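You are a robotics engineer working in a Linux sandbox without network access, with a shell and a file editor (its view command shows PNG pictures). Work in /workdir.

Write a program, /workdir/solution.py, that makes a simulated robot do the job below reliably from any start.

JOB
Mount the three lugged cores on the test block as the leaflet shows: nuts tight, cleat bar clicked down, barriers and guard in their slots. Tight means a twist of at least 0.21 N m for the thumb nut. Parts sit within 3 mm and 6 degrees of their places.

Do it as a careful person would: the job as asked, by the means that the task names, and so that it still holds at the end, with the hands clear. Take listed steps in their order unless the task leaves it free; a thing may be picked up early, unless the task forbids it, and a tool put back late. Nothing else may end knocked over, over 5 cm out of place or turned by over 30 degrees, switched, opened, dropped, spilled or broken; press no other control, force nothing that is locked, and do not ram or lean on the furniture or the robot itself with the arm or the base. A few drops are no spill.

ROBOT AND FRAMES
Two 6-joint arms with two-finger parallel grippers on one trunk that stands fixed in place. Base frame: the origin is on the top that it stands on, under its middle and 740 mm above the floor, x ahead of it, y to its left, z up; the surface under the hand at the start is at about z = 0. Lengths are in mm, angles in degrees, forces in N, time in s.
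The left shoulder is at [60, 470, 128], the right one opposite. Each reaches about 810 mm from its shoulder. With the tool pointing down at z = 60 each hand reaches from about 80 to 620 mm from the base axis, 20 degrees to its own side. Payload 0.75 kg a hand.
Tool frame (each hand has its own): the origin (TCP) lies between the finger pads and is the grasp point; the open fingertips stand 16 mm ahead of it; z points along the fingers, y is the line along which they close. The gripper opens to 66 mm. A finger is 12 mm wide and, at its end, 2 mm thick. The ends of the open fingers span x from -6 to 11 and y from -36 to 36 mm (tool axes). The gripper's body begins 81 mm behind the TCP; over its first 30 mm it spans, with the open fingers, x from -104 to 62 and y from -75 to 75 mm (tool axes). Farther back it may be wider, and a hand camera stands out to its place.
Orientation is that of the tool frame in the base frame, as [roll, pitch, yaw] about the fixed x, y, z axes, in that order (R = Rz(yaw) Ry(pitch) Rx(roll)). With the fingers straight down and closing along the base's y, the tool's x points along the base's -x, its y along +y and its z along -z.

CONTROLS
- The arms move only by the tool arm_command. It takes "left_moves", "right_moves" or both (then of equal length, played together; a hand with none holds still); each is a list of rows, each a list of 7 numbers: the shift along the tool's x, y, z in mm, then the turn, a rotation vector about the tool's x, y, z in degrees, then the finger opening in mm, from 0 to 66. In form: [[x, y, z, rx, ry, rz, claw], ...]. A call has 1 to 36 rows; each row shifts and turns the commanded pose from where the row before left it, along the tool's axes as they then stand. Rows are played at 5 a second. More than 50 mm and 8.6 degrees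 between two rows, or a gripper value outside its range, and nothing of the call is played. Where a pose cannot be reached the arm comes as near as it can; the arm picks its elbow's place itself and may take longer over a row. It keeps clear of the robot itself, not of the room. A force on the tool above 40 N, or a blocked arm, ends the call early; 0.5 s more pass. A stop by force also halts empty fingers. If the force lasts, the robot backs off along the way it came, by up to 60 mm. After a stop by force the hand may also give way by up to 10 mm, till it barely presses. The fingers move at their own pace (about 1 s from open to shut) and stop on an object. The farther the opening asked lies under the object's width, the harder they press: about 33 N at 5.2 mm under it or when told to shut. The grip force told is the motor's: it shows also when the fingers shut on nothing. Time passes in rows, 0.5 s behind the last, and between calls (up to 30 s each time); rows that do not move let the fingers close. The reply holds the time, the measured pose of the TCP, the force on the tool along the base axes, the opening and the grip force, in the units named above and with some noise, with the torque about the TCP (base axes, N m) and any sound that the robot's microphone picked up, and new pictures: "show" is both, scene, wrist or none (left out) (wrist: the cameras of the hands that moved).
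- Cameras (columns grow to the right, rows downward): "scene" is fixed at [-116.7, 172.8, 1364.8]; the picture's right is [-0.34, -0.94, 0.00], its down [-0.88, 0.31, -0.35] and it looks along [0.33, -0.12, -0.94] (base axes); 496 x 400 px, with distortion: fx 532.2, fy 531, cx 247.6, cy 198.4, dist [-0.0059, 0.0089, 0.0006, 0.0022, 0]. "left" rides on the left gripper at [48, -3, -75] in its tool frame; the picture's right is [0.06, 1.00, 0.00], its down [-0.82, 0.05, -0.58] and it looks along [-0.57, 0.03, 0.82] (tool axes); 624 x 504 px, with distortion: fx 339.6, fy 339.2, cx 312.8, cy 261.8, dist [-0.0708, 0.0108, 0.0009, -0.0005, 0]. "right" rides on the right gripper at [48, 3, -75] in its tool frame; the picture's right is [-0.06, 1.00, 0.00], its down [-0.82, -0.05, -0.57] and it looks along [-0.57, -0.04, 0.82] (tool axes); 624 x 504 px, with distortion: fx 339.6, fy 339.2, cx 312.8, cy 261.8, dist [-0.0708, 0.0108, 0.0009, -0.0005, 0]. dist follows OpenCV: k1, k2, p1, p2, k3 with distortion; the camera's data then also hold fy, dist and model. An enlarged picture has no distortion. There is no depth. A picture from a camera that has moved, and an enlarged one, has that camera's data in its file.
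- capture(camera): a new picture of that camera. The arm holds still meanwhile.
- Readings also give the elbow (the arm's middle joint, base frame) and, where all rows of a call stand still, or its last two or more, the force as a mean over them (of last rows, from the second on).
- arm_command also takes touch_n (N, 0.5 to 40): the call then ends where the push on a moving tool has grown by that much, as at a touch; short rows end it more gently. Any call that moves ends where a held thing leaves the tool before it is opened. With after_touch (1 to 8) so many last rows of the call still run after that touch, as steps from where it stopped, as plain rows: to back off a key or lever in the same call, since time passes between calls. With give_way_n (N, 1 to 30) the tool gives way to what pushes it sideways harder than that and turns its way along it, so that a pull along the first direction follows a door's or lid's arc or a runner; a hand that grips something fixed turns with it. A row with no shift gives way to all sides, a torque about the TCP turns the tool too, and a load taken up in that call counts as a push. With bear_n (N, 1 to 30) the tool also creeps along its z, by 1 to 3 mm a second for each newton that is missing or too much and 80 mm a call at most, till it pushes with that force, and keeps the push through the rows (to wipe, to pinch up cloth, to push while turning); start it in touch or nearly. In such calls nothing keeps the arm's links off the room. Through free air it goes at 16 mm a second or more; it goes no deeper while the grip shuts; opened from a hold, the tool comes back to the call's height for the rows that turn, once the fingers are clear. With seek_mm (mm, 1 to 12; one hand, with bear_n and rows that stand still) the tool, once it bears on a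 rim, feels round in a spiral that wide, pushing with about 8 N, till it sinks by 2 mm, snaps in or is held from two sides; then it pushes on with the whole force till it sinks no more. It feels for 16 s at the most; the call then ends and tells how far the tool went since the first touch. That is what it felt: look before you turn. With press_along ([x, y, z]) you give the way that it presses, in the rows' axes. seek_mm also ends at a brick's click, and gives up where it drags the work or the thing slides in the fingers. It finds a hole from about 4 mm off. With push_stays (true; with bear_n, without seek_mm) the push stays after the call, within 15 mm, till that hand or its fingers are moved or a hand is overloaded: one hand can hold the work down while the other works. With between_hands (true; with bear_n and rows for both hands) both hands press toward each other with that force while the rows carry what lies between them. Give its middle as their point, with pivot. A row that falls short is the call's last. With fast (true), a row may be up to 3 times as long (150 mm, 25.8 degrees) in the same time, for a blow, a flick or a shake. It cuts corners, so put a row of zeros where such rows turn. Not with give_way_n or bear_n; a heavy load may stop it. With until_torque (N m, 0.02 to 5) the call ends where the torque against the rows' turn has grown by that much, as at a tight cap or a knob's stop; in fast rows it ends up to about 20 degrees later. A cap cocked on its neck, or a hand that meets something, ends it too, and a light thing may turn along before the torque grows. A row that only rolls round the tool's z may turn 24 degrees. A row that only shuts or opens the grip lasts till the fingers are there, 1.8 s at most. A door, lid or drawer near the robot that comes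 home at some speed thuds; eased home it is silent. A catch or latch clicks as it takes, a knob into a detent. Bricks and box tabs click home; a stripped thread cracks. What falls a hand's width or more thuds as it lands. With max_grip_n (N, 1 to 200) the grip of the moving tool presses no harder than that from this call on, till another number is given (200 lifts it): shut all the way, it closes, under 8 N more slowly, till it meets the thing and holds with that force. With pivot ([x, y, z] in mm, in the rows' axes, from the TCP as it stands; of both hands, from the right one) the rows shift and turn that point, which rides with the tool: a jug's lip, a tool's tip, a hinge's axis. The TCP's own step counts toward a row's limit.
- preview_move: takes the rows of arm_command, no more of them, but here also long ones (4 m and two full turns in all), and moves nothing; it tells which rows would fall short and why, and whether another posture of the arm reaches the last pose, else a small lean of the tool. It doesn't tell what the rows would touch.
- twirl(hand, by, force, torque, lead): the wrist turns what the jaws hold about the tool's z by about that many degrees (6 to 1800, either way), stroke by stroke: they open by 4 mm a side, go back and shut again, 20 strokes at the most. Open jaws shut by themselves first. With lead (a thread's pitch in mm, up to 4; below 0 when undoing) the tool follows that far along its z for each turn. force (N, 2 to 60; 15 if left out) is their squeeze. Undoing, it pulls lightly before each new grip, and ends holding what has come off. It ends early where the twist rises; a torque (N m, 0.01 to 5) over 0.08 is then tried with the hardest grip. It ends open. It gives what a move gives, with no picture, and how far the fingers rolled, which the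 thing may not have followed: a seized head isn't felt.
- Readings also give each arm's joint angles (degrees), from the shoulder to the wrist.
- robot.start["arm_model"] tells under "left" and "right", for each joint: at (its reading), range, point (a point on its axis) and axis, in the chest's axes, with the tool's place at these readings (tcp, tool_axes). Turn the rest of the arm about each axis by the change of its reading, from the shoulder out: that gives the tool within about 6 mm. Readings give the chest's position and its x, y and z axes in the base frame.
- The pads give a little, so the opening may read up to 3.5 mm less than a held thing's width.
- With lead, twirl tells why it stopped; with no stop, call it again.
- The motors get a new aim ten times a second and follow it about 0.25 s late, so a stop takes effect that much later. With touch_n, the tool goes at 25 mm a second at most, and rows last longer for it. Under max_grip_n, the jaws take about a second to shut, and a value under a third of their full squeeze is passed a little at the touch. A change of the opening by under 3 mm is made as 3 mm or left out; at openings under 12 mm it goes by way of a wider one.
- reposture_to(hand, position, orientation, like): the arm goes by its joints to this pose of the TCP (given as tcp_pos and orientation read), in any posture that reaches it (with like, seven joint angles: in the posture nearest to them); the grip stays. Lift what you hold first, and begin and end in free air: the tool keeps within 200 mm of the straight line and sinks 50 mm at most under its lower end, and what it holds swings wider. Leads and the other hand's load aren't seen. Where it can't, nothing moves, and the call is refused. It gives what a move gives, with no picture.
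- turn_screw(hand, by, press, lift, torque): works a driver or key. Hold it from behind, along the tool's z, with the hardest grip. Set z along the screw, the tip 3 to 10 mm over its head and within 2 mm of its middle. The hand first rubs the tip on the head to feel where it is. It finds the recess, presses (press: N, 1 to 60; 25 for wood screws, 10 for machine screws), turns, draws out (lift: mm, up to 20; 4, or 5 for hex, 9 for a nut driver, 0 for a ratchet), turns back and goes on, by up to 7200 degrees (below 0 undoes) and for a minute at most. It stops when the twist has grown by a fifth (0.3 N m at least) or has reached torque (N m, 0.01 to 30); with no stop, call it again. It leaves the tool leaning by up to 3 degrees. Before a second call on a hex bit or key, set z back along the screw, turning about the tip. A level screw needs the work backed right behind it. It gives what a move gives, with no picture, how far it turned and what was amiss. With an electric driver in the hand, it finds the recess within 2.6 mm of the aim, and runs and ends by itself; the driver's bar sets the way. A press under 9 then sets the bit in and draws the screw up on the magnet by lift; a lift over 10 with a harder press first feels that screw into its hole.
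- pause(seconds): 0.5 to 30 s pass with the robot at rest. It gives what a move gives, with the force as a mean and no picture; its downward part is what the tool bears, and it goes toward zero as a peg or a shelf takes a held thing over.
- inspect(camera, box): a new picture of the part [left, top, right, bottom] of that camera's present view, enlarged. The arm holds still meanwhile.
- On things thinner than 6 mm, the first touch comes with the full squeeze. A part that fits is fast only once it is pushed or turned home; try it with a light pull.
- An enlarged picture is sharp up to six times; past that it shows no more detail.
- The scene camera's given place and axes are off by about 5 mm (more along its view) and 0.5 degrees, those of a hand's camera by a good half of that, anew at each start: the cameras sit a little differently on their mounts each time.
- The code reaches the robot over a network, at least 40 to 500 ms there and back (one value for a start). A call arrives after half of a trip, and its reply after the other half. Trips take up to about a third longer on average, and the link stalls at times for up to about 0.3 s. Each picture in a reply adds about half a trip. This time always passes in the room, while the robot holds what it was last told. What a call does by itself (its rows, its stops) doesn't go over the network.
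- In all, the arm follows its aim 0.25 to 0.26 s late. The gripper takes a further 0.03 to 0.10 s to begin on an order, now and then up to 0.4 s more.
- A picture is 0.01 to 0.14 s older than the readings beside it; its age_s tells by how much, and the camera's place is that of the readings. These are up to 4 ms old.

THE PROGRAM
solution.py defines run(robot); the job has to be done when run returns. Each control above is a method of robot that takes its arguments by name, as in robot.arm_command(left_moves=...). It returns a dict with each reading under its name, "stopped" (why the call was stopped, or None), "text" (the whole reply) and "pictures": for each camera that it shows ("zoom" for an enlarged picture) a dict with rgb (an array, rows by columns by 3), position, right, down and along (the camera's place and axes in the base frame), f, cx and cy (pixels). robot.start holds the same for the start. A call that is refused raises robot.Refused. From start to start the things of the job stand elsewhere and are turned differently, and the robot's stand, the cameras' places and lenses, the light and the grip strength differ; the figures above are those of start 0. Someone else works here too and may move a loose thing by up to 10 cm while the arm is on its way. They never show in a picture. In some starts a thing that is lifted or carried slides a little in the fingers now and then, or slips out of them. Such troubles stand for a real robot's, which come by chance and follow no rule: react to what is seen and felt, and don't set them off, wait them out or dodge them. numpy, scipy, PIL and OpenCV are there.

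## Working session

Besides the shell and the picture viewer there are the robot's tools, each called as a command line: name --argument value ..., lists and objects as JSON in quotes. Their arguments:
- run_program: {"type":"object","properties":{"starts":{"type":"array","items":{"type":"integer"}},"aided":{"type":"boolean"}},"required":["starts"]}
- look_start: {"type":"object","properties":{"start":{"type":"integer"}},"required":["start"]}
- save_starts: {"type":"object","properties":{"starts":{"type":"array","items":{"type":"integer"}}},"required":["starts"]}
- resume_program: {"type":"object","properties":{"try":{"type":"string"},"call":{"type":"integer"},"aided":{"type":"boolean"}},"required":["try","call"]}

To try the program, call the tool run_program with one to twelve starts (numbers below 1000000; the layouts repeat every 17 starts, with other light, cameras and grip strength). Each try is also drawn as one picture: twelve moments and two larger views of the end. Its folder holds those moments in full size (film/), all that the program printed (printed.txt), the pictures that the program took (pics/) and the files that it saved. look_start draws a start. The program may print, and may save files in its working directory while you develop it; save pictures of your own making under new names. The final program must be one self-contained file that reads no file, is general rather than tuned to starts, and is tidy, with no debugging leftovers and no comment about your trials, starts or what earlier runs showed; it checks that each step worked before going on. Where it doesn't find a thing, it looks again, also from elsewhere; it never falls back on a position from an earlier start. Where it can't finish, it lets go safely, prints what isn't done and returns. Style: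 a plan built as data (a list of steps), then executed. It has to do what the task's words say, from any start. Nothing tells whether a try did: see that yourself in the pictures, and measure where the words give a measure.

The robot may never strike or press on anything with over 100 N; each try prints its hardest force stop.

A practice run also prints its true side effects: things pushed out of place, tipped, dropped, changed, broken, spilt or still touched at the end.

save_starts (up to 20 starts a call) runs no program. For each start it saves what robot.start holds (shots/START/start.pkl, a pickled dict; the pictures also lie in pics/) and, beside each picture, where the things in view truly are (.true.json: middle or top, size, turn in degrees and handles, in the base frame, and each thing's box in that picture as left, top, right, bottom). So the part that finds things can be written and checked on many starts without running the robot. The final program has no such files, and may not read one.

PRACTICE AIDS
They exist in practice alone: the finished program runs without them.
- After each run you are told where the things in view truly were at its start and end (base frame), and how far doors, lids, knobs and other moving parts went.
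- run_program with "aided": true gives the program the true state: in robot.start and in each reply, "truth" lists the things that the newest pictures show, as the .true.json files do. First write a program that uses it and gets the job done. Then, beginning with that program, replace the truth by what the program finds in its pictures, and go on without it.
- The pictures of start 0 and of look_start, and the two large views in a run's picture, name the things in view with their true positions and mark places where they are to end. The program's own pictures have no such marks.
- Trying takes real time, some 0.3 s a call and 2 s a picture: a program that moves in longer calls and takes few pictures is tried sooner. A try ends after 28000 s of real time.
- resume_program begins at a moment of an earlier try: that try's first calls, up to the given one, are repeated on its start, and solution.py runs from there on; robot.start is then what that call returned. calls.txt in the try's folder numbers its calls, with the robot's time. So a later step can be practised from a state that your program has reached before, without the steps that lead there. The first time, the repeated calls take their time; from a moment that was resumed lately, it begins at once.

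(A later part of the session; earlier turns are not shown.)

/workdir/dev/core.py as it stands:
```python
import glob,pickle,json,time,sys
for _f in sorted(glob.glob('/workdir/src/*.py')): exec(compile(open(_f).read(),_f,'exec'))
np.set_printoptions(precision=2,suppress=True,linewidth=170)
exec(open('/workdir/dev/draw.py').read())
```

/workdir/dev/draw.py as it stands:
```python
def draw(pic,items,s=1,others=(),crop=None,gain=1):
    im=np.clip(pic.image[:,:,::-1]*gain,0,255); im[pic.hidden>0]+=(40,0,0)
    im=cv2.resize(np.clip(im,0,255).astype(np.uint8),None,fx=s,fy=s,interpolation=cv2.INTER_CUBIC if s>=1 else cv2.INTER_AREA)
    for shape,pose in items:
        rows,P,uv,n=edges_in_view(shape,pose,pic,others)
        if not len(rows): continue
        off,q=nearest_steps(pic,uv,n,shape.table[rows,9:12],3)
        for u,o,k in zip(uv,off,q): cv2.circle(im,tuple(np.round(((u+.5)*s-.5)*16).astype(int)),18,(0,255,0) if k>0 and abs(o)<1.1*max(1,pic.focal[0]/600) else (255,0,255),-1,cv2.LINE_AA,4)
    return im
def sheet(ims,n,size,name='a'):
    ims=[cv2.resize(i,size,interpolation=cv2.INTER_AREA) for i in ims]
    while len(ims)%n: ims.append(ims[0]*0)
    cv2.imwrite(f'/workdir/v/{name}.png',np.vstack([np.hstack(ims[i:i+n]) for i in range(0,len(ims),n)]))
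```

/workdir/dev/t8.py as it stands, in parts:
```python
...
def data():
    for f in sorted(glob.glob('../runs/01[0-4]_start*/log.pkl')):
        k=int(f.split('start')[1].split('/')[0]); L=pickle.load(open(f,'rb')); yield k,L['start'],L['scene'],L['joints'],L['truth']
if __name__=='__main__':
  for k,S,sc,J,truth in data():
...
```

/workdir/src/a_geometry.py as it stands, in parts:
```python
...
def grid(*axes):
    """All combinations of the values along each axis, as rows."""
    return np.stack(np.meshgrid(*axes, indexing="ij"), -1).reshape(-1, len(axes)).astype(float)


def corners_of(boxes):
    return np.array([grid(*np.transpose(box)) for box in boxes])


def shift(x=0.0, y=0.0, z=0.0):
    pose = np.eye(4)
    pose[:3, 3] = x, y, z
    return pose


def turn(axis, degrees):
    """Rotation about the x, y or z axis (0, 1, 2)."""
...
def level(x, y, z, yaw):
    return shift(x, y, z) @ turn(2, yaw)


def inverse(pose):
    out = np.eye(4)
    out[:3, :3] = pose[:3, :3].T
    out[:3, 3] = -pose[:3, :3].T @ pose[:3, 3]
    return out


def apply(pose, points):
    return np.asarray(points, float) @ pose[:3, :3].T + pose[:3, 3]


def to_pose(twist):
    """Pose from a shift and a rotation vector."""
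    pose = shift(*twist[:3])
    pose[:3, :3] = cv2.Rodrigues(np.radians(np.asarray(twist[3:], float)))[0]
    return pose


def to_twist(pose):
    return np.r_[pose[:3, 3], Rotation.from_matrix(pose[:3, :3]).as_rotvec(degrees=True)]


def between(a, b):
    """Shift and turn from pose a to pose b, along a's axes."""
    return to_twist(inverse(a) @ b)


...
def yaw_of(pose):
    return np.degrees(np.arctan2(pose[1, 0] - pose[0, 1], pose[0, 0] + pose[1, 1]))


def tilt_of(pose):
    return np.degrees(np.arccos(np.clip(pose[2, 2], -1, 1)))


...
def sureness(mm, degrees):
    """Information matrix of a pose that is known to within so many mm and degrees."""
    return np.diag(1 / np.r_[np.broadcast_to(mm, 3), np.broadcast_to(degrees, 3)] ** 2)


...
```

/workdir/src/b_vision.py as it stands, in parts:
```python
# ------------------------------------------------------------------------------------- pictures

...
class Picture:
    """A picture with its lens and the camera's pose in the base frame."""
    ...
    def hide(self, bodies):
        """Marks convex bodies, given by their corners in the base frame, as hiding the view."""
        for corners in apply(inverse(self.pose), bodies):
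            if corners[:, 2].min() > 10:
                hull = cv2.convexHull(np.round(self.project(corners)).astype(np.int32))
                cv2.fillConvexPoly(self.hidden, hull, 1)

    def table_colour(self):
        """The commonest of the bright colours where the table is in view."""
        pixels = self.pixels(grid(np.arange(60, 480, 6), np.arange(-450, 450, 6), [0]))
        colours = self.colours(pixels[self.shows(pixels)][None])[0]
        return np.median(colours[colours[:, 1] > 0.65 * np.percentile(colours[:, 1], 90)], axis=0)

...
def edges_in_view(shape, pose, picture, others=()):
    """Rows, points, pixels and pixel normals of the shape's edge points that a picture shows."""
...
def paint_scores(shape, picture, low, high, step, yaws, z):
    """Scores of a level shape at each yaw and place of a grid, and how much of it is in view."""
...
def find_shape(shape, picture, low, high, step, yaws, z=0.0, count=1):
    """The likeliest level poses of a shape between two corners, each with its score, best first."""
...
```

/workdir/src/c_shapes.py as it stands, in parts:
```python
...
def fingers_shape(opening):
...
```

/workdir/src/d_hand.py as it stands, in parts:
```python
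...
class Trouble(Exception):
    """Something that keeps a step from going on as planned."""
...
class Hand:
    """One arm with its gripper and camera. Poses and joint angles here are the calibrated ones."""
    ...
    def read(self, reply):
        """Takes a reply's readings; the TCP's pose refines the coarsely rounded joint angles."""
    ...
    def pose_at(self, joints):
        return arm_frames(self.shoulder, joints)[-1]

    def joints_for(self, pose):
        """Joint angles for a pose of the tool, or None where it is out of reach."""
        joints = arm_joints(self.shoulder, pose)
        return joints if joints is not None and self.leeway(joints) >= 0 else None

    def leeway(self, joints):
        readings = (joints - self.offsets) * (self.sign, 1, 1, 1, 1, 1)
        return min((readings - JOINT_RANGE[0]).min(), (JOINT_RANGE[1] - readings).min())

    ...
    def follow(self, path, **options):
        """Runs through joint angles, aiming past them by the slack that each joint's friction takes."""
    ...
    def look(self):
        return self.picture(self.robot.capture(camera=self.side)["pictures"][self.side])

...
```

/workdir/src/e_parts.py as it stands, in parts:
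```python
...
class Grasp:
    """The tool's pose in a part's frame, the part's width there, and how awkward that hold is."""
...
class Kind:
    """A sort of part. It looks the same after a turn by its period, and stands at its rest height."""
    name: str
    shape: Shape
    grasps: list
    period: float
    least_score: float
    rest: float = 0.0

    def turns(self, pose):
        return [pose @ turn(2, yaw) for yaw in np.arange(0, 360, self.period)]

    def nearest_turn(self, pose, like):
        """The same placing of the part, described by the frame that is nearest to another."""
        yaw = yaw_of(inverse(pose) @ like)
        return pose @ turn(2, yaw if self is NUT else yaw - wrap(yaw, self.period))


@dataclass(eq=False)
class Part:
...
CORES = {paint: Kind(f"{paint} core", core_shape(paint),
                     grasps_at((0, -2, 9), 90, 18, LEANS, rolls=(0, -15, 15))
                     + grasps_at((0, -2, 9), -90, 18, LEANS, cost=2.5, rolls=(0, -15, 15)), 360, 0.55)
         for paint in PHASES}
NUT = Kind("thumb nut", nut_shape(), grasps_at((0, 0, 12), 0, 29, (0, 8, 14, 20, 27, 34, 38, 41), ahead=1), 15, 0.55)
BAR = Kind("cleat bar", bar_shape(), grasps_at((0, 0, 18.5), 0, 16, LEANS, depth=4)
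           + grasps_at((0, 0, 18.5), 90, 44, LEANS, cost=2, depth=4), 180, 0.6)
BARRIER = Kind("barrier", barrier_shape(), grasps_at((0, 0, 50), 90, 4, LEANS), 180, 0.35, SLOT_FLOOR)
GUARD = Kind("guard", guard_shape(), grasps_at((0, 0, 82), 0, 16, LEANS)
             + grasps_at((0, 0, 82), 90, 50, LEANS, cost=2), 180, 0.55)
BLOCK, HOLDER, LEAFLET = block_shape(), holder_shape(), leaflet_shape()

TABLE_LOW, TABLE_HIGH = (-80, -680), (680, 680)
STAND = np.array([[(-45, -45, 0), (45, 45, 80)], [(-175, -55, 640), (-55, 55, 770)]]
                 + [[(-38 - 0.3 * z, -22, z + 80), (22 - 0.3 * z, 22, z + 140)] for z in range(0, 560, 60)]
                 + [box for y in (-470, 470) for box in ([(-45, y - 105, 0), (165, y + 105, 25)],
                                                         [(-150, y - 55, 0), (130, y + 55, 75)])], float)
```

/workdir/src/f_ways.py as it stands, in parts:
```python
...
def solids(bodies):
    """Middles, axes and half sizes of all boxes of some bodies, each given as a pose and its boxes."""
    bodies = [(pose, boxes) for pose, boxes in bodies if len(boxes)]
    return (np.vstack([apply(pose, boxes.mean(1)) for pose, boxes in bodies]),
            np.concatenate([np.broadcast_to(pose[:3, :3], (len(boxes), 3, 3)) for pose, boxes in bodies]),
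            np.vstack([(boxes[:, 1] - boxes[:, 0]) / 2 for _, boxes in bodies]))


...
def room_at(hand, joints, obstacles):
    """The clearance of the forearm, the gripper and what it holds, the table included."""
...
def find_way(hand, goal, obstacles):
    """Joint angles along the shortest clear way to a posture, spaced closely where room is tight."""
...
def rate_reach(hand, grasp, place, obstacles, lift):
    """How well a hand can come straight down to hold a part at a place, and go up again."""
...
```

```bash
cd /workdir; cat > src/g_calibration.py <<'E'
# ---------------------------------------------------------------------------------- calibration

class Calibration:
    """The block's pose, joint offsets and camera mounts that explain all sightings so far."""

    def __init__(self, hands, block):
        self.hands, self.mounts = hands, [hand.eye for hand in hands]
        self.guess = np.r_[block[:2, 3], yaw_of(block), np.zeros(24)]
        self.spread = np.r_[25, 25, 3, np.tile([1.5, 2, 2, 3, 3, 3, 2.5, 2.5, 2.5, 0.3, 0.3, 0.3], 2)]
        self.values, self.sightings, self.block = self.guess, [], block

    def add(self, hand, picture, fit, of_block=True):
        """Takes in a fit of the block, or of the hand's own fingers."""
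        scatter = np.linalg.inv(fit.information + sureness(50, 20)) + np.linalg.inv(sureness(0.25, 0.08))
        self.sightings.append((self.hands.index(hand), hand.readings if of_block else None,
                               inverse(picture.pose) @ fit.pose, np.linalg.cholesky(np.linalg.inv(scatter)).T))

    def unpack(self, values):
        arms = values[3:].reshape(2, 2, 6)
        eyes = [mount @ to_pose(twist) for mount, twist in zip(self.mounts, arms[:, 1])]
        return level(*values[:2], 0, values[2]), arms[:, 0], eyes

    def misfits(self, values):
        block, offsets, eyes = self.unpack(values)
        errors = [(values - self.guess) / self.spread]
        for i, readings, seen, weights in self.sightings:
            thing = np.eye(4) if readings is None else inverse(self.hands[i].pose_at(readings + offsets[i])) @ block
            errors.append(weights @ between(eyes[i] @ seen, thing))
        return np.concatenate(errors)

    def solve(self):
        self.values = least_squares(self.misfits, self.values, loss="soft_l1", f_scale=2.5,
                                    x_scale=self.spread, max_nfev=25).x
        self.block, offsets, eyes = self.unpack(self.values)
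        for hand, offset, eye in zip(self.hands, offsets, eyes):
            hand.offsets, hand.eye = offset, eye


E
cat > src/h_bench.py <<'E'
# ---------------------------------------------------------------------------------------- bench

def views_of(point, pitches, rolls=(0,)):
    """Ways to look down on a spot from all round, so that it lies at a point of the tool's frame."""
    return [Grasp(turn(2, yaw) @ DOWN @ turn(0, roll) @ turn(1, pitch) @ inverse(shift(*point)), OPEN,
                  (abs(pitch) + abs(roll)) / 30)
            for yaw, pitch, roll in grid(np.arange(0, 360, 30), pitches, rolls)]


PART_VIEWS = views_of((-45, 0, 140), (0, -18, 18, 36))
WIDE_VIEWS = views_of((-130, 0, 260), (0, -18, 18))
BLOCK_VIEWS = views_of((-65, 0, 180), (-14, 0, 14, 28), (-16, 0, 16))
ON_TABLE = sureness((5, 5, 0.5), (0.7, 0.7, 5))


class Bench:
    """What is known about the things on the table, and the looks and moves that find it out."""

    def __init__(self, robot):
        self.robot = robot
        self.hands = [Hand(robot, side) for side in ("left", "right")]
        self.block = self.leaflet = self.holder = None
        self.scene_error = np.eye(4)
        self.parts, self.surveyed = [], False

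    def things(self, without=None):
        """Shapes and poses of what is known to be on the table."""
        things = [(BLOCK, self.block), (LEAFLET, self.leaflet), (HOLDER, self.holder)]
        things += [(part.kind.shape, part.pose) for part in self.parts if part is not without]
        return [(shape, pose) for shape, pose in things if pose is not None]

    def obstacles(self, without=None, arm=None):
        bodies = [(np.eye(4), STAND)] + [(pose, shape.bulk) for shape, pose in self.things(without)]
        if not self.surveyed:
            bodies.append((np.eye(4), np.array([[(*TABLE_LOW, 0), (*TABLE_HIGH, 95)]])))
        return solids(bodies + (arm.bodies(arm.joints, arm.width) if arm else []))

    # Moving about

    def other(self, hand):
        return self.hands[hand is self.hands[0]]

    def move(self, hand, tool):
        goal = hand.joints_for(tool)
        if goal is None:
            raise Trouble(f"the {hand.side} arm can't reach that far")
        obstacles = self.obstacles(hand.held and hand.held[0], self.other(hand))
        if not hand.follow(find_way(hand, goal, obstacles)):
            raise Trouble(f"the {hand.side} arm was stopped on its way")

    def park(self, hand):
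        rest = shift(270, 490 * hand.sign, 270) @ DOWN
        if gap(hand.tool, rest)[0] > 40:
            self.move(hand, rest)

    def travel(self, hand, tool):
        self.park(self.other(hand))
        self.move(hand, tool)

    def view(self, point, views=PART_VIEWS):
        """A hand camera's picture of a point on the table, by the hand that gets there best."""
        obstacles, options = self.obstacles(), []
        for hand, view in itertools.product(self.hands, views):
            reach = rate_reach(hand, view, shift(*point), obstacles, 0)
            if reach.cost < np.inf and not hand.held:
                way = np.linalg.norm(hand.joints_for(reach.tool) - hand.joints) / 400
                options.append((view.cost + reach.cost + way, hand, reach.tool))
        if not options:
            return None
        _, hand, tool = min(options, key=lambda option: option[0])
        hand.opening = OPEN
        self.travel(hand, tool)
        return hand.look()

    def overview(self):
        """The scene camera's picture, with the arms out of the way and masked."""
        for hand in self.hands:
            self.park(hand)
        picture = Picture(self.robot.capture(camera="scene")["pictures"]["scene"])
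        picture.pose = self.scene_error @ picture.pose
        picture.hide(corners_of(STAND))
        for hand in self.hands:
            for pose, boxes in hand.bodies(hand.joints, hand.width):
                picture.hide(apply(pose, corners_of(boxes)))
        picture.table = picture.table_colour()
        return picture

    # The block

    def prepare(self):
        """Finds the leaflet and the block, and calibrates both arms and all cameras on the block."""
        scene, yaws = self.overview(), np.arange(0, 360, 4)
        score, leaflet = find_shape(LEAFLET, scene, (-400, -500), (850, 500), 8, yaws)[0]
        self.leaflet = leaflet if score > 0.6 else None
        for _, block in find_shape(BLOCK, scene, (80, -400), (560, 400), 6, yaws, count=3):
            if self.calibrate(block):
                self.scene_error = shift(*(self.block - block)[:3, 3])
                self.leaflet = None if self.leaflet is None else self.scene_error @ leaflet
                return
        raise Trouble("the test block wasn't found")

    def calibrate(self, block):
        calibration = Calibration(self.hands, block)
        for hand in self.hands:
            picture = Picture(self.robot.start["pictures"][hand.side])
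            picture.pose = hand.eye
            fingers = fingers_shape(self.robot.start[f"{hand.side}_grip_width"])
            fit = fit_shape(fingers, [picture], np.eye(4), sureness(2.5, 0.25), (28, 20, 12, 6, 3, 2))
            if fit.share > 0.6:
                calibration.add(hand, picture, fit, of_block=False)
        for hand in self.hands:
            tried, good = [], 0
            while good < 6 and len(tried) < 3 + 2 * good:
                self.travel(hand, self.next_block_view(hand, calibration.block, tried))
                tried.append(hand.joints)
                picture = hand.look()
                fit = self.sight_block(picture, calibration.block)
                if fit.share > 0.5 and fit.met > 90:
                    calibration.add(hand, picture, fit)
                    calibration.solve()
                    good += 1
            if good < 4:
                return False
        self.block = calibration.block
        return True

    def next_block_view(self, hand, block, tried):
        """The easiest view of the block at first, then the one that differs most from those tried."""
        obstacles, options = self.obstacles(), []
        for view in BLOCK_VIEWS:
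            tool = block @ shift(z=20) @ view.pose
            joints = hand.joints_for(tool)
            if joints is None or hand.leeway(joints) < 5 or abs(joints[5]) > 130:
                continue
            if room_at(hand, joints, obstacles) > 35:
                novelty = [np.linalg.norm((joints - other) * (2, 2, 2, 1, 1, 0.5)) for other in tried]
                options.append((min(novelty, default=-view.cost - abs(joints[5]) / 200), tool))
        if not options:
            raise Trouble(f"the {hand.side} arm can't get a view of the block")
        return max(options, key=lambda option: option[0])[1]

    @staticmethod
    def sight_block(picture, guess):
        """Fits the block to a hand camera's picture, which may be some centimetres off."""
        middle, yaws = guess[:2, 3], yaw_of(guess) + np.arange(-12, 13, 3)
        starts = guess, find_shape(BLOCK, picture, middle - 60, middle + 60, 4, yaws)[0][1]
        fits = [fit_shape(BLOCK, [picture], start, sureness(20, 5), reaches) for start in starts
                for reaches in ((20, 14, 10, 7, 5, 3, 2), (10, 7, 5, 3, 2))]
        return max(fits, key=lambda fit: fit.met)

    # The parts

    def spot(self, kind, picture, middle, radius, part=None):
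        """A part of this kind near a point of a hand camera's picture, other than the known ones."""
        others, fits = self.things(part), []
        for score, guess in find_shape(kind.shape, picture, middle[:2] - radius, middle[:2] + radius, 3,
                                       kind.yaws, kind.rest, 3):
            if score > 0.3 and not self.is_taken(kind, guess, part):
                fits.append(fit_shape(kind.shape, [picture], guess, ON_TABLE, (10, 6, 4, 3, 2), others))
        return max(filter(kind.accepts, fits), key=lambda fit: fit.met * fit.share, default=None)

    def is_taken(self, kind, pose, part=None):
        return any(other is not part and other.kind is kind and other.pose is not None
                   and gap(other.pose, pose)[0] < 22 for other in self.parts)

    def hunt(self, kind, pictures):
        """Likely poses of parts of a kind in some pictures, the likeliest first."""
        found = []
        for picture in pictures:
            found += find_shape(kind.shape, picture, TABLE_LOW, TABLE_HIGH, 4, kind.yaws, kind.rest, kind.count + 2)
        return [pose for score, pose in sorted(found, key=lambda item: -item[0]) if score > kind.least_score]

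    def mask(self, picture, things):
        for shape, pose in things:
            picture.hide(apply(pose, corners_of(shape.bulk)))

    def take_stock(self, needed):
        """Finds the parts that are missing or no longer where they were; one kind has to turn up."""
        scene = self.overview()
        self.mask(scene, [(LEAFLET, self.leaflet)] * (self.leaflet is not None))
        for part in self.parts:
            if not part.mounted and part.pose is not None and not still_there(part, scene):
                self.find(part, [part.pose])
        self.search([scene])
        for point in SWEEP:
            if all(part.pose is not None for part in self.parts if part.kind is needed or not self.surveyed):
                break
            self.search([picture for picture in [self.view(point, WIDE_VIEWS)] if picture])
        self.surveyed = True

    def search(self, pictures):
        for kind in KINDS:
            missing = [part for part in self.parts if part.kind is kind and part.pose is None]
            guesses = iter(self.hunt(kind, pictures) if missing else [])
            for part in missing:
                self.find(part, guesses)

    def find(self, part, guesses):
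        """Looks closely at one guess after another, until one turns out to be the part."""
        for guess in guesses:
            picture = None if self.is_taken(part.kind, guess, part) else self.view(guess[:3, 3] + (0, 0, 10))
            fit = picture and self.spot(part.kind, picture, guess[:3, 3], 30, part)
            if fit:
                return self.put_down(part, fit.pose)
        part.pose = None

    def put_down(self, part, pose):
        """Notes where a part is; the holder is wherever the barriers stand off the block."""
        part.pose = pose
        standing = [other.pose for other in self.parts if other.kind is BARRIER and other.pose is not None
                    and not self.is_on_block(other.pose)]
        if part.kind is BARRIER and len(standing) == 2:
            self.holder = level(*(standing[0] + standing[1])[:2, 3] / 2, 0, yaw_of(standing[0]))

    def is_on_block(self, pose):
        return np.all(abs((inverse(self.block) @ pose)[:2, 3]) < (130, 95))


def still_there(part, scene):
    """Whether the scene picture shows a loose part where it was, or doesn't show that place."""
    middle, yaws = part.pose[:2, 3], yaw_of(part.pose) + np.array([-6, 0, 6])
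    scores, shown = paint_scores(part.kind.shape, scene, middle - 12, middle + 12, 3, yaws, part.pose[2, 3])
    return shown.min() < 0.7 or scores.max() > 0.7 * part.kind.least_score


SWEEP = [(x, side * y, 0) for side in (1, -1)
         for x, y in ((380, 560), (520, 330), (280, 330), (100, 220), (200, 0), (470, 80))]


E
python3 - <<'E'
import re
p='/workdir/src/e_parts.py'; s=open(p).read()
s=s.replace('''    least_score: float
    rest: float = 0.0

''','''    least_score: float
    count: int = 1
    rest: float = 0.0

    @property
    def yaws(self):
        return np.arange(0, self.period, 6 if self.period > 90 else 90)

    def accepts(self, fit):
        return fit.share > 0.6 and fit.met > 25

''')
s=s.replace("ahead=1), 15, 0.55)","ahead=1), 15, 0.55, 3)").replace("180, 0.35, SLOT_FLOOR)","180, 0.3, 2, SLOT_FLOOR)")
s=s.replace("BLOCK, HOLDER, LEAFLET =","KINDS = (GUARD, BAR, *CORES.values(), NUT, BARRIER)\nBLOCK, HOLDER, LEAFLET =")
open(p,'w').write(s)
E
cat > dev/harness.py <<'E'
"""dev harness: logs, overlays, checkpoints"""
import glob,pickle,json,time,sys,os,traceback
for _f in sorted(glob.glob('/workdir/src/*.py')): exec(compile(open(_f).read(),_f,'exec'))
np.set_printoptions(precision=2,suppress=True,linewidth=170)
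exec(open('/workdir/dev/draw.py').read())
LOG=open('log.txt','w',buffering=1)
class Rec:
    def __init__(s,robot): s._r=robot; s.start=robot.start; s.Refused=robot.Refused; s.n=0; s.t=0; s.truth=robot.start.get('truth'); s.npic=0
    def __getattr__(s,k):
        if k.startswith('__'): raise AttributeError(k)
        def f(**kw):
            r=getattr(s._r,k)(**kw); s.n+=1; s.t=r.get('time_s',s.t); s.truth=r.get('truth') or s.truth
            if r.get('pictures'): s.npic+=1
            if k!='capture':
                side='left' if 'left_moves' in kw or kw.get('hand')=='left' else 'right'
                odd=[l for l in r['text'].split('\n') if not any(l.startswith(a) for a in ('time_s','left_','right_','chest'))]
                opt={a:b for a,b in kw.items() if not a.endswith('_moves') and a!='show'}
                if VERBOSE or odd and odd!=[''] or r.get('stopped'): log(f'  {k}',side,opt or '',len(kw.get(side+'_moves',[])),'STOP '+str(r['stopped']) if r.get('stopped') else '',' | '.join(odd)[:400],'F',r.get(side+'_ft_force'),'T',r.get(side+'_torque'),'w',r.get(side+'_grip_width'))
            return r
        return f
VERBOSE=False
REC=None
def log(*a): print(f'[{REC.n} {REC.t:.0f}]',*a,file=LOG)
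def P(T): 
    return 'None' if T is None else '(%.1f %.1f %.1f | %.1f t%.1f)'%(*T[:3,3],yaw_of(T),tilt_of(T))
def TW(t): return '('+' '.join('%.1f'%x for x in t)+')'
def name_of(shape):
    for k in KINDS:
        if k.shape is shape: return k.name
    return 'block' if shape is BLOCK else 'fingers'
FITS=[]
_fit_shape=fit_shape
def fit_shape(shape,pictures,guess,prior,reaches=(8,5,3,2),others=(),start=None):
    f=_fit_shape(shape,pictures,guess,prior,reaches,others,start)
    pic=pictures[-1]
    if not hasattr(pic,'n'): pic.n=REC.n
    FITS.append((pic.n,name_of(shape),guess,f.pose,f.seen,f.met,[(name_of(s) if s not in (LEAFLET,HOLDER) else None,p) for s,p in others]))
    return f
_picture=Hand.picture
def picture(self,data):
    p=_picture(self,data); p.n=REC.n; os.makedirs('p',exist_ok=True)
    pickle.dump(dict(jpg=cv2.imencode('.png',np.asarray(data['rgb'],np.uint8))[1],data={k:v for k,v in data.items() if k!='rgb'},pose=p.pose,hidden=cv2.imencode('.png',p.hidden)[1],table=p.table,tool=self.tool,side=self.side,width=self.width,truth=REC.truth),open(f'p/{p.n}.pkl','wb'))
    return p
Hand.picture=picture
def wrap_log(cls,name,after=None,before=None):
    old=getattr(cls,name)
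    def f(*a,**k):
        if before: before(*a,**k)
        try: r=old(*a,**k)
        except Trouble as e:
            if not getattr(e,'logged',0): log('TROUBLE in',name,':',e); e.logged=1
            raise
        if after: after(r,*a,**k)
        return r
    setattr(cls,name,f)
def start(robot):
    global REC
    REC=Rec(robot); return REC
def finish(): pickle.dump(FITS,open('fits.pkl','wb'))
wrap_log(Calibration,'add',lambda r,c,h,p,f,of_block=True: log('cal',h.side,f.met,f.seen,TW(between(c.block,f.pose)) if of_block else TW(to_twist(f.pose))))
wrap_log(Bench,'calibrate',lambda r,b,g: log('calibrated',r,P(b.block),'from',P(g),*[TW(h.offsets) for h in b.hands]))
wrap_log(Bench,'spot',lambda r,b,k,p,m,rad,part=None: log('spot',k.name,TW(m[:2]),(P(r.pose),r.met,r.seen) if r else ('NONE',[(f[5],f[4]) for f in FITS if f[0]==p.n])))
wrap_log(Bench,'move')
E
cat > solution.py <<'E'
exec(open('/workdir/dev/harness.py').read())
def run(robot):
    robot=start(robot)
    try:
        b=Bench(robot); b.parts=[Part(k) for k in KINDS for _ in range(k.count)]
        b.prepare(); b.take_stock(GUARD)
        for h in b.hands: b.park(h)
        log([(p.kind.name,P(p.pose)) for p in b.parts],P(b.holder),P(b.leaflet))
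    finally: finish()
E
```

```text
(no output)
```

run_program --starts '[1,0]'

```text
start 1: the program ran to its end; ended at 238 s after 83 calls; force stops 0; side effects: none; picture: runs/014_start1/film.png
truly, at the start (base frame, mm): lugged core middle [102.0, 179.0, 9.0], turned -82.0 degrees; lugged core middle [292.0, 276.0, 9.0], turned -86.0 degrees; lugged core middle [121.0, 293.0, 9.0], turned -63.0 degrees; phase barrier middle [278.0, -183.0, 42.0], turned -88.0 degrees; phase barrier middle [279.0, -243.0, 42.0], turned -88.0 degrees; terminal guard middle [423.0, 463.0, 47.0], turned 59.0 degrees; thumb nut middle [467.0, 117.0, 9.0], turned -100.0 degrees; thumb nut middle [427.0, -89.0, 9.0], turned 95.0 degrees; thumb nut middle [201.0, -169.0, 9.0], turned 95.0 degrees; cleat bar middle [461.0, -264.0, 12.0], turned 173.0 degrees; slotted plywood holder middle [278.0, -213.0, 13.0], turned -88.0 degrees; leaflet middle [620.0, 109.0, 133.0], turned -89.0 degrees
truly, at the end (base frame, mm): lugged core middle [102.0, 179.0, 9.0], turned -82.0 degrees; lugged core middle [292.0, 276.0, 9.0], turned -86.0 degrees; lugged core middle [121.0, 293.0, 9.0], turned -63.0 degrees; phase barrier middle [278.0, -183.0, 42.0], turned -88.0 degrees; phase barrier middle [279.0, -243.0, 42.0], turned -88.0 degrees; terminal guard middle [423.0, 463.0, 47.0], turned 59.0 degrees; thumb nut middle [467.0, 117.0, 9.0], turned -100.0 degrees; thumb nut middle [427.0, -89.0, 9.0], turned 95.0 degrees; thumb nut middle [201.0, -169.0, 9.0], turned 95.0 degrees; cleat bar middle [461.0, -264.0, 12.0], turned 173.0 degrees; slotted plywood holder middle [278.0, -213.0, 13.0], turned -88.0 degrees

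start 0: the program ran to its end; ended at 261 s after 99 calls; force stops 0; side effects: none; picture: runs/014_start0/film.png
truly, at the start (base frame, mm): lugged core middle [351.0, 230.0, 9.0], turned -73.0 degrees; lugged core middle [132.0, 240.0, 9.0], turned -168.0 degrees; lugged core middle [364.0, 359.0, 9.0], turned -110.0 degrees; phase barrier middle [362.0, -231.0, 42.0], turned -66.0 degrees; phase barrier middle [387.0, -285.0, 42.0], turned -66.0 degrees; terminal guard middle [326.0, 19.0, 47.0], turned -170.0 degrees; thumb nut middle [470.0, -98.0, 9.0], turned -129.0 degrees; thumb nut middle [316.0, -426.0, 9.0], turned -156.0 degrees; thumb nut middle [130.0, -335.0, 9.0], turned -39.0 degrees; cleat bar middle [480.0, -241.0, 12.0], turned 83.0 degrees; slotted plywood holder middle [374.0, -258.0, 13.0], turned -66.0 degrees; leaflet middle [674.0, 36.0, 133.0], turned -90.0 degrees
truly, at the end (base frame, mm): lugged core middle [351.0, 230.0, 9.0], turned -73.0 degrees; lugged core middle [132.0, 240.0, 9.0], turned -168.0 degrees; lugged core middle [364.0, 359.0, 9.0], turned -110.0 degrees; phase barrier middle [362.0, -231.0, 42.0], turned -66.0 degrees; phase barrier middle [387.0, -285.0, 42.0], turned -66.0 degrees; terminal guard middle [326.0, 19.0, 47.0], turned -170.0 degrees; thumb nut middle [470.0, -98.0, 9.0], turned -129.0 degrees; thumb nut middle [316.0, -426.0, 9.0], turned -156.0 degrees; thumb nut middle [130.0, -335.0, 9.0], turned -39.0 degrees; cleat bar middle [480.0, -241.0, 12.0], turned 83.0 degrees; slotted plywood holder middle [374.0, -258.0, 13.0], turned -66.0 degrees
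```

```bash
cd /workdir; cut -c1-260 runs/014_start1/log.txt | head -c 4000; echo; cut -c1-260 runs/014_start0/log.txt | head -c 4000
```

```text
[1 4]   arm_command left  17  left joints allow a turn about the tool's z of: [160.0, -180.0] F [4.9, -0.8, 4.3] T [0.09, -0.13, 0.1] w 65.9
[2 10]   arm_command right  22  right joints allow a turn about the tool's z of: [180.0, -160.0] F [6.9, 0.3, 5.0] T [-0.09, 0.16, -0.09] w 65.9
[3 10] cal left 100 100 (-0.8 -1.2 -1.9 0.3 0.1 0.1)
[3 10] cal right 98 100 (0.2 1.8 -4.6 -0.2 0.1 -0.1)
[4 16]   arm_command left  23  left joints allow a turn about the tool's z of: [170.0, -170.0] F [-4.0, 9.6, -4.4] T [-0.06, -0.03, -0.08] w 65.9
[5 16] cal left 552 573 (0.9 0.0 -0.4 1.5 0.9 -2.1)
[6 21]   arm_command left  19  left joints allow a turn about the tool's z of: [300.0, -40.0] F [-5.0, 17.9, -6.6] T [-0.15, 0.05, -0.12] w 65.9
[7 21] cal left 570 595 (1.3 0.8 -0.9 0.1 -0.2 -0.1)
[8 30]   arm_command left  34  left joints allow a turn about the tool's z of: [50.0, -290.0] F [9.5, -18.4, 4.0] T [0.15, -0.02, 0.14] w 65.9
[9 31]   arm_command left  2  left joints allow a turn about the tool's z of: [50.0, -300.0] F [-10.1, 13.9, -6.4] T [-0.06, -0.14, 0.1] w 65.9
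[10 31] cal left 533 599 (0.1 0.4 0.6 0.0 -0.1 -0.0)
[11 36]   arm_command left  17  left joints allow a turn about the tool's z of: [90.0, -250.0] F [6.8, -7.9, 1.6] T [0.06, 0.08, -0.1] w 65.9
[12 36] cal left 520 579 (0.3 0.3 0.4 0.0 0.0 0.1)
[13 45]   arm_command left  32  left joints allow a turn about the tool's z of: [270.0, -70.0] F [-3.9, 6.8, -2.8] T [-0.12, -0.02, -0.07] w 65.9
[14 45] cal left 601 618 (-0.3 0.1 -0.0 0.1 0.1 0.1)
[15 50]   arm_command left  14  left joints allow a turn about the tool's z of: [250.0, -90.0] F [-10.1, 9.5, -4.6] T [-0.03, -0.07, 0.15] w 65.9
[16 50] cal left 607 614 (0.4 0.0 0.5 0.1 0.1 0.1)
[17 56]   arm_command left  19  left joints allow a turn about the tool's z of: [160.0, -180.0] F [4.5, -0.4, 2.0] T [-0.07, -0.1, 0.08] w 65.9
[18 62]   arm_command right  24  right joints allow a turn about the tool's z of: [160.0, -180.0] F [-5.2, -15.1, -5.1] T [0.11, 0.02, 0.12] w 65.9
[19 62] cal right 564 589 (-7.0 -0.3 0.7 -0.4 0.8 1.2)
[20 67]   arm_command right  14  right joints allow a turn about the tool's z of: [130.0, -210.0] F [4.7, 10.1, 1.9] T [-0.12, 0.04, 0.07] w 65.9
[21 67] cal right 515 563 (-0.6 -0.1 0.2 0.1 -0.0 0.0)
[22 73]   arm_command right  21  right joints allow a turn about the tool's z of: [280.0, -60.0] F [-7.7, -8.4, -2.6] T [-0.11, 0.09, -0.07] w 65.9
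[23 73] cal right 494 569 (-0.3 1.7 0.3 0.3 0.2 -0.2)
[24 82]   arm_command right  32  right joints allow a turn about the tool's z of: [100.0, -250.0] F [7.9, 8.0, 1.5] T [-0.08, 0.0, 0.19] w 65.9
[25 82] cal right 570 594 (-0.3 0.3 0.2 0.1 0.0 -0.1)
[26 86]   arm_command right  12  right joints allow a turn about the tool's z of: [120.0, -220.0] F [-13.3, -14.4, -5.9] T [-0.04, -0.11, -0.18] w 65.9
[27 86] cal right 509 521 (-0.4 -0.1 0.1 0.0 0.0 -0.0)
[28 93]   arm_command right  24  right joints allow a turn about the tool's z of: [240.0, -100.0] F [6.2, 9.6, 2.1] T [-0.07, 0.21, -0.11] w 65.9
[29 93] cal right 532 584 (0.4 -0.5 -0.5 -0.1 -0.1 0.0)
[29 93] calibrated True (273.0 48.9 0.0 | -90.0 t0.0) from (278.0 50.0 0.0 | -90.0 t0.0) (0.6 -0.4 0.2 -1.9 0.3 -1.2) (0.2 0.0 0.0 -0.7 0.7 1.2)
[30 99]   arm_command right  21  right joints allow a turn about the tool's z of: [180.0, -160.0] F [6.1, -0.7, 4.1] T [-0.1, -0.11, 0.09] w 65.9
[32 103]   arm_command left  11  left joints allow a turn about the tool's z of: [170.0, -170.0] F [0.5, 1.7, 3.5] T [-0.12, 0.12, -0.08] w 65.9
[33 103] spot guard (424.0 462.7) ('(422.9 460.4 1.2 | 58.6 t0.7)', 162, 162)
[34 107]   arm_command left  11  left joints allow a turn about the tool's z of: [160.0, -180.0] F [0.9, -2.2, -4.9] T [0.06, -0.12, 0.09] w 65.9
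[35 110]   arm_command right  14  right joints allow a turn about the tool's z of: [180.0, -170.0] F [-9.2, -5.2, -2.5] T [0.03, 0.17, 0.09] w 65.9
[36 110] spot cleat bar (454.7 -268.0) ('(458.0 -265.4 -0.1 | 172.9 t0.3)', 182, 186)
[37 115]   arm_command right  15
[1 5]   arm_command left  20  left joints allow a turn about the tool's z of: [160.0, -180.0] F [6.1, -0.4, 4.4] T [0.13, -0.13, 0.1] w 66.1
[2 9]   arm_command right  19  right joints allow a turn about the tool's z of: [180.0, -160.0] F [5.0, 0.9, 4.9] T [-0.08, 0.09, -0.13] w 66.1
[3 9] cal left 98 100 (-1.8 -1.7 3.4 0.1 0.0 0.3)
[3 9] cal right 90 100 (-0.5 -0.6 -1.2 -0.2 -0.1 0.0)
[4 16]   arm_command left  22  left joints allow a turn about the tool's z of: [170.0, -170.0] F [-7.6, 13.4, -4.3] T [0.06, 0.14, -0.14] w 66.1
[5 16] cal left 443 591 (2.4 5.6 -4.7 2.8 2.1 -3.9)
[6 20]   arm_command left  13  left joints allow a turn about the tool's z of: [200.0, -140.0] F [7.5, -9.3, 2.6] T [0.23, -0.02, -0.15] w 66.1
[7 20] cal left 395 563 (0.2 0.2 0.1 -0.1 0.0 0.2)
[8 28]   arm_command left  29  left joints allow a turn about the tool's z of: [50.0, -290.0] F [0.6, -3.4, 2.1] T [0.05, 0.15, 0.12] w 66.1
[9 28] cal left 508 609 (0.5 1.6 0.2 0.2 -0.0 -0.1)
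[10 36]   arm_command left  34  left joints allow a turn about the tool's z of: [290.0, -50.0] F [9.9, -16.2, 5.9] T [0.19, -0.04, -0.09] w 66.1
[11 36] cal left 462 600 (-0.1 -0.0 -0.3 0.0 0.2 -0.0)
[12 45]   arm_command left  35  left joints allow a turn about the tool's z of: [100.0, -240.0] F [5.1, -13.0, 3.6] T [0.06, 0.16, 0.18] w 66.1
[13 47]   arm_command left  7  left joints allow a turn about the tool's z of: [70.0, -270.0] F [4.8, -12.6, 3.1] T [0.08, 0.18, 0.21] w 66.1
[14 47] cal left 504 601 (0.3 -0.0 -0.0 -0.0 -0.1 0.0)
[15 51]   arm_command left  12  left joints allow a turn about the tool's z of: [60.0, -290.0] F [-10.2, 10.5, -4.8] T [0.01, -0.13, 0.1] w 66.1
[16 51] cal left 377 549 (0.2 0.1 -0.0 0.0 0.0 0.1)
[17 58]   arm_command left  28  left joints allow a turn about the tool's z of: [160.0, -180.0] F [5.9, 0.4, 3.9] T [-0.02, -0.15, -0.12] w 66.1
[18 64]   arm_command right  22  right joints allow a turn about the tool's z of: [170.0, -170.0] F [-7.1, -12.7, -5.4] T [0.01, 0.09, -0.04] w 66.1
[19 64] cal right 469 591 (11.6 9.1 -3.1 0.1 -2.5 -2.2)
[20 69]   arm_command right  12  right joints allow a turn about the tool's z of: [200.0, -150.0] F [6.0, 8.6, 2.0] T [-0.09, 0.15, -0.16] w 66.1
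[21 69] cal right 452 606 (0.7 -0.2 -0.8 0.1 -0.0 -0.1)
[22 74]   arm_command right  19  right joints allow a turn about the tool's z of: [290.0, -50.0] F [-8.9, -18.1, -7.9] T [0.12, -0.02, -0.08] w 66.1
[23 74] cal right 516 611 (-0.4 0.3 0.5 -0.1 -0.2 0.1)
[24 82]   arm_command right  33  right joints allow a turn about the tool's z of: [50.0, -290.0] F [13.0, 20.7, 6.7] T [-0.11, -0.04, 0.11] w 66.1
[25 82] cal right 555 604 (-0.3 0.3 0.5 0.1 -0.1 0.1)
[26 88]   arm_command right  17  right joints allow a turn about the tool's z of: [70.0, -270.0] F [7.2, 10.9, 2.1] T [-0.14, 0.07, -0.06] w 66.1
[27 88] cal right 535 625 (0.1 0.5 -0.0 0.2 -0.1 -0.2)
[28 96]   arm_command right  29  right joints allow a turn about the tool's z of: [280.0, -60.0] F [-6.1, -4.3, -1.8] T [0.0, 0.16, -0.04] w 66.1
[29 96] cal right 408 567 (-0.1 0.2 0.9 0.1 0.1 -0.1)
[29 96] calibrated True (331.3 1.4 0.0 | -89.7 t0.0) from (328.0 6.0 0.0 | -89.0 t0.0) (1.7 -0.1 0.1 -3.5 -0.3 -1.4) (-0.4 -0.1 0.0 1.2 -2.0 -3.2)
[30 103]   arm_command right  28  right joints allow a turn about the tool's z of: [170.0, -170.0] F [5.7, -0.4, 4.9] T [0.03, -0.09, 0.1] w 66.1
[32 109]   arm_command left  22  left joints allow a turn about the tool's z of: [170.0, -170.0] F [-5.9, 12.4, -3.2] T [0.05, 0.12, -0.1] w 66.1
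[33 109] spot guard (336.0 24.0) ('(332.3 20.4 0.0 | 10.4 t0.2)', 153, 153)
[34 114]   arm_command left  21  left joints allow a turn about the tool's z of: [160.0, -180.0] F [7.6, -0.6, 4.2] T [0.07, -0.05, 0.1] w 66.1
[35 119]   arm_command right  17  right joints allow a turn about the tool's z of: [170.0, -170.0] F [-9.8, -6.3, -2.2] T [-0.05, 0.12, 0.14] w 66.1
[36 119] spot cleat bar (488.0 -233.3) ('(486.1 -239.7 0.2 | 83.3 t0.3)', 174, 177)
[37 124]   arm_command right  17  righ
```

```bash
cd /workdir; sed -i "s/if not any(l.startswith(a) for a in ('time_s','left_','right_','chest'))/if not any(l.startswith(a) for a in ('time_s','left_','right_','chest')) and 'joints allow' not in l/" dev/harness.py; for k in 1 0; do grep -v "arm_command\| cal " runs/014_start$k/log.txt | cut -c1-200; done
```

```text
[29 93] calibrated True (273.0 48.9 0.0 | -90.0 t0.0) from (278.0 50.0 0.0 | -90.0 t0.0) (0.6 -0.4 0.2 -1.9 0.3 -1.2) (0.2 0.0 0.0 -0.7 0.7 1.2)
[33 103] spot guard (424.0 462.7) ('(422.9 460.4 1.2 | 58.6 t0.7)', 162, 162)
[36 110] spot cleat bar (454.7 -268.0) ('(458.0 -265.4 -0.1 | 172.9 t0.3)', 182, 186)
[39 121] spot red core (118.7 293.3) ('(118.8 291.8 -0.7 | -62.9 t1.0)', 107, 118)
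[41 125] spot yellow core (98.7 180.0) ('(100.4 178.3 -0.3 | -81.1 t0.8)', 106, 117)
[43 129] spot blue core (290.7 276.0) ('(290.0 274.4 -0.3 | -86.0 t0.2)', 106, 106)
[46 140] spot thumb nut (424.0 -93.3) ('(424.3 -90.5 -0.1 | 3.0 t0.2)', 85, 90)
[49 150] spot thumb nut (468.0 114.7) ('(465.6 115.1 -0.1 | -2.8 t0.4)', 87, 90)
[51 154] spot thumb nut (250.7 48.0) ('NONE', [(23, 70)])
[53 158] spot thumb nut (324.0 -28.0) ('NONE', [(9, 21)])
[55 161] spot thumb nut (324.0 48.0) ('NONE', [(11, 20)])
[58 172] spot barrier (276.0 -245.3) ('(277.9 -241.9 11.8 | 91.4 t2.3)', 81, 94)
[60 175] spot barrier (272.0 -184.0) ('(276.2 -182.4 11.7 | 91.5 t2.1)', 73, 94)
[67 192] spot thumb nut (316.0 106.7) ('NONE', [(6, 11)])
[71 203] spot thumb nut (328.0 108.0) ('NONE', [(8, 14)])
[73 209] spot thumb nut (45.3 174.7) ('NONE', [(13, 81), (7, 82)])
[75 212] spot thumb nut (96.0 180.0) ('NONE', [(8, 83), (6, 81)])
[79 221] spot thumb nut (324.0 110.7) ('NONE', [(10, 23)])
[82 232] spot thumb nut (200.0 -164.0) ('(198.9 -169.7 -0.1 | 1.8 t0.3)', 88, 90)
[83 238] [('guard', '(422.9 460.4 1.2 | 58.6 t0.7)'), ('cleat bar', '(458.0 -265.4 -0.1 | 172.9 t0.3)'), ('red core', '(118.8 291.8 -0.7 | -62.9 t1.0)'), ('yellow core', '(100.4 178.3 -0.3 | -81.1 t0.
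[29 96] calibrated True (331.3 1.4 0.0 | -89.7 t0.0) from (328.0 6.0 0.0 | -89.0 t0.0) (1.7 -0.1 0.1 -3.5 -0.3 -1.4) (-0.4 -0.1 0.0 1.2 -2.0 -3.2)
[33 109] spot guard (336.0 24.0) ('(332.3 20.4 0.0 | 10.4 t0.2)', 153, 153)
[36 119] spot cleat bar (488.0 -233.3) ('(486.1 -239.7 0.2 | 83.3 t0.3)', 174, 177)
[39 127] spot red core (372.0 362.7) ('(366.2 360.6 -1.0 | -109.6 t0.1)', 112, 112)
[41 130] spot yellow core (358.7 233.3) ('(354.6 231.5 -0.4 | -73.1 t0.2)', 114, 114)
[43 135] spot blue core (138.7 242.7) ('(136.5 238.5 -1.0 | -167.5 t0.5)', 111, 112)
[46 146] spot thumb nut (140.0 -332.0) ('(136.5 -332.8 -0.1 | 2.8 t0.2)', 87, 90)
[48 152] spot thumb nut (480.0 -94.7) ('(476.1 -97.0 -0.1 | 4.3 t0.2)', 86, 90)
[50 158] spot thumb nut (324.0 -421.3) ('(323.3 -424.0 -0.0 | 0.0 t0.3)', 89, 90)
[52 162] spot barrier (396.0 -280.0) ('(384.9 -290.0 12.1 | 114.1 t2.7)', 59, 94)
[54 164] spot barrier (368.0 -225.3) ('NONE', [(43, 94), (17, 94), (39, 94)])
[56 166] spot barrier (344.0 -234.7) ('NONE', [(44, 94), (29, 94)])
[63 181] spot barrier (624.0 204.0) ('NONE', [(6, 21), (11, 46), (0, 0)])
[65 183] spot barrier (632.0 168.0) ('NONE', [(14, 61), (3, 11), (5, 14)])
[69 195] spot barrier (628.0 200.0) ('NONE', [(5, 23), (9, 44), (0, 0)])
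[71 197] spot barrier (608.0 174.7) ('NONE', [(8, 42), (4, 20), (4, 11)])
[73 200] spot barrier (656.0 192.0) ('NONE', [(7, 24), (9, 18), (0, 0)])
[75 203] spot barrier (636.0 160.0) ('NONE', [(10, 40), (3, 9), (0, 0)])
[80 218] spot barrier (144.0 -593.3) ('NONE', [])
[82 220] spot barrier (157.3 -616.0) ('NONE', [])
[84 223] spot barrier (158.7 -564.0) ('NONE', [])
[86 226] spot barrier (136.0 -568.0) ('NONE', [])
[92 245] spot barrier (402.7 -305.3) ('NONE', [(34, 68)])
[94 250] spot barrier (584.0 -596.0) ('NONE', [])
[96 252] spot barrier (548.0 -592.0) ('NONE', [])
[98 257] spot barrier (416.0 -260.0) ('(414.2 -275.7 12.0 | 114.0 t1.2)', 44, 67)
[99 261] [('guard', '(332.3 20.4 0.0 | 10.4 t0.2)'), ('cleat bar', '(486.1 -239.7 0.2 | 83.3 t0.3)'), ('red core', '(366.2 360.6 -1.0 | -109.6 t0.1)'), ('yellow core', '(354.6 231.5 -0.4 | -73.1 t0.2)
```

```bash
cd /workdir; cat > dev/show.py <<'E'
from core import *
SH={k.name:k.shape for k in KINDS}; SH['block']=BLOCK
def load(run,n):
    d=pickle.load(open(f'{run}/p/{n}.pkl','rb')); p=Picture({**d['data'],'rgb':cv2.imdecode(d['jpg'],1)},d['table']); p.pose=d['pose']; p.hidden=cv2.imdecode(d['hidden'],0); p.d=d; return p
def rundir(r): return sorted(glob.glob(f'/workdir/runs/{r}'.replace('_','*_start')))[-1] if '_' in r else r
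if __name__=='__main__':
    # show.py 014_0 52 54 ... [raw] [crop=x0,y0,x1,y1] [n=3]
    ims=[]; opt=dict(a.split('=') for a in sys.argv if '=' in a)
    for a in sys.argv[1:]:
        if '=' in a: continue
        if '_' in a: run=rundir(a); F=pickle.load(open(run+'/fits.pkl','rb')); continue
        p=load(run,int(a)); best={}
        for f in F:
            if f[0]==int(a) and f[1] in SH and (f[1] not in best or f[5]>=best[f[1]][5]): best[f[1]]=f
        s=float(opt.get('s',1)); im=draw(p,[] if 'raw' in opt else [(SH[f[1]],f[3],[(SH[o],T) for o,T in f[6] if o in SH]) for f in best.values()],s,gain=float(opt.get('gain',1.2)))
        if 'crop' in opt: x0,y0,x1,y1=[int(int(v)*s) for v in opt['crop'].split(',')]; im=im[y0:y1,x0:x1].copy()
        cv2.putText(im,a+' '+' '.join(f'{f[5]}/{f[4]}' for f in best.values()),(4,16),0,.5,(0,255,255),1); ims.append(im)
    n=int(opt.get('n',min(3,len(ims)))); z=float(opt.get('z',1)); sheet(ims,n,(int(ims[0].shape[1]*z),int(ims[0].shape[0]*z)))
E
python3 - <<'E'
p='/workdir/dev/draw.py'; s=open(p).read()
s=s.replace("for shape,pose in items:\n        rows,P,uv,n=edges_in_view(shape,pose,pic,others)","for shape,pose,*o in items:\n        rows,P,uv,n=edges_in_view(shape,pose,pic,o[0] if o else others)")
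open(p,'w').write(s)
E
cd dev; python3 show.py 014_0 52 54 98 014_1 58 60 33
```

```text
(no output)
```

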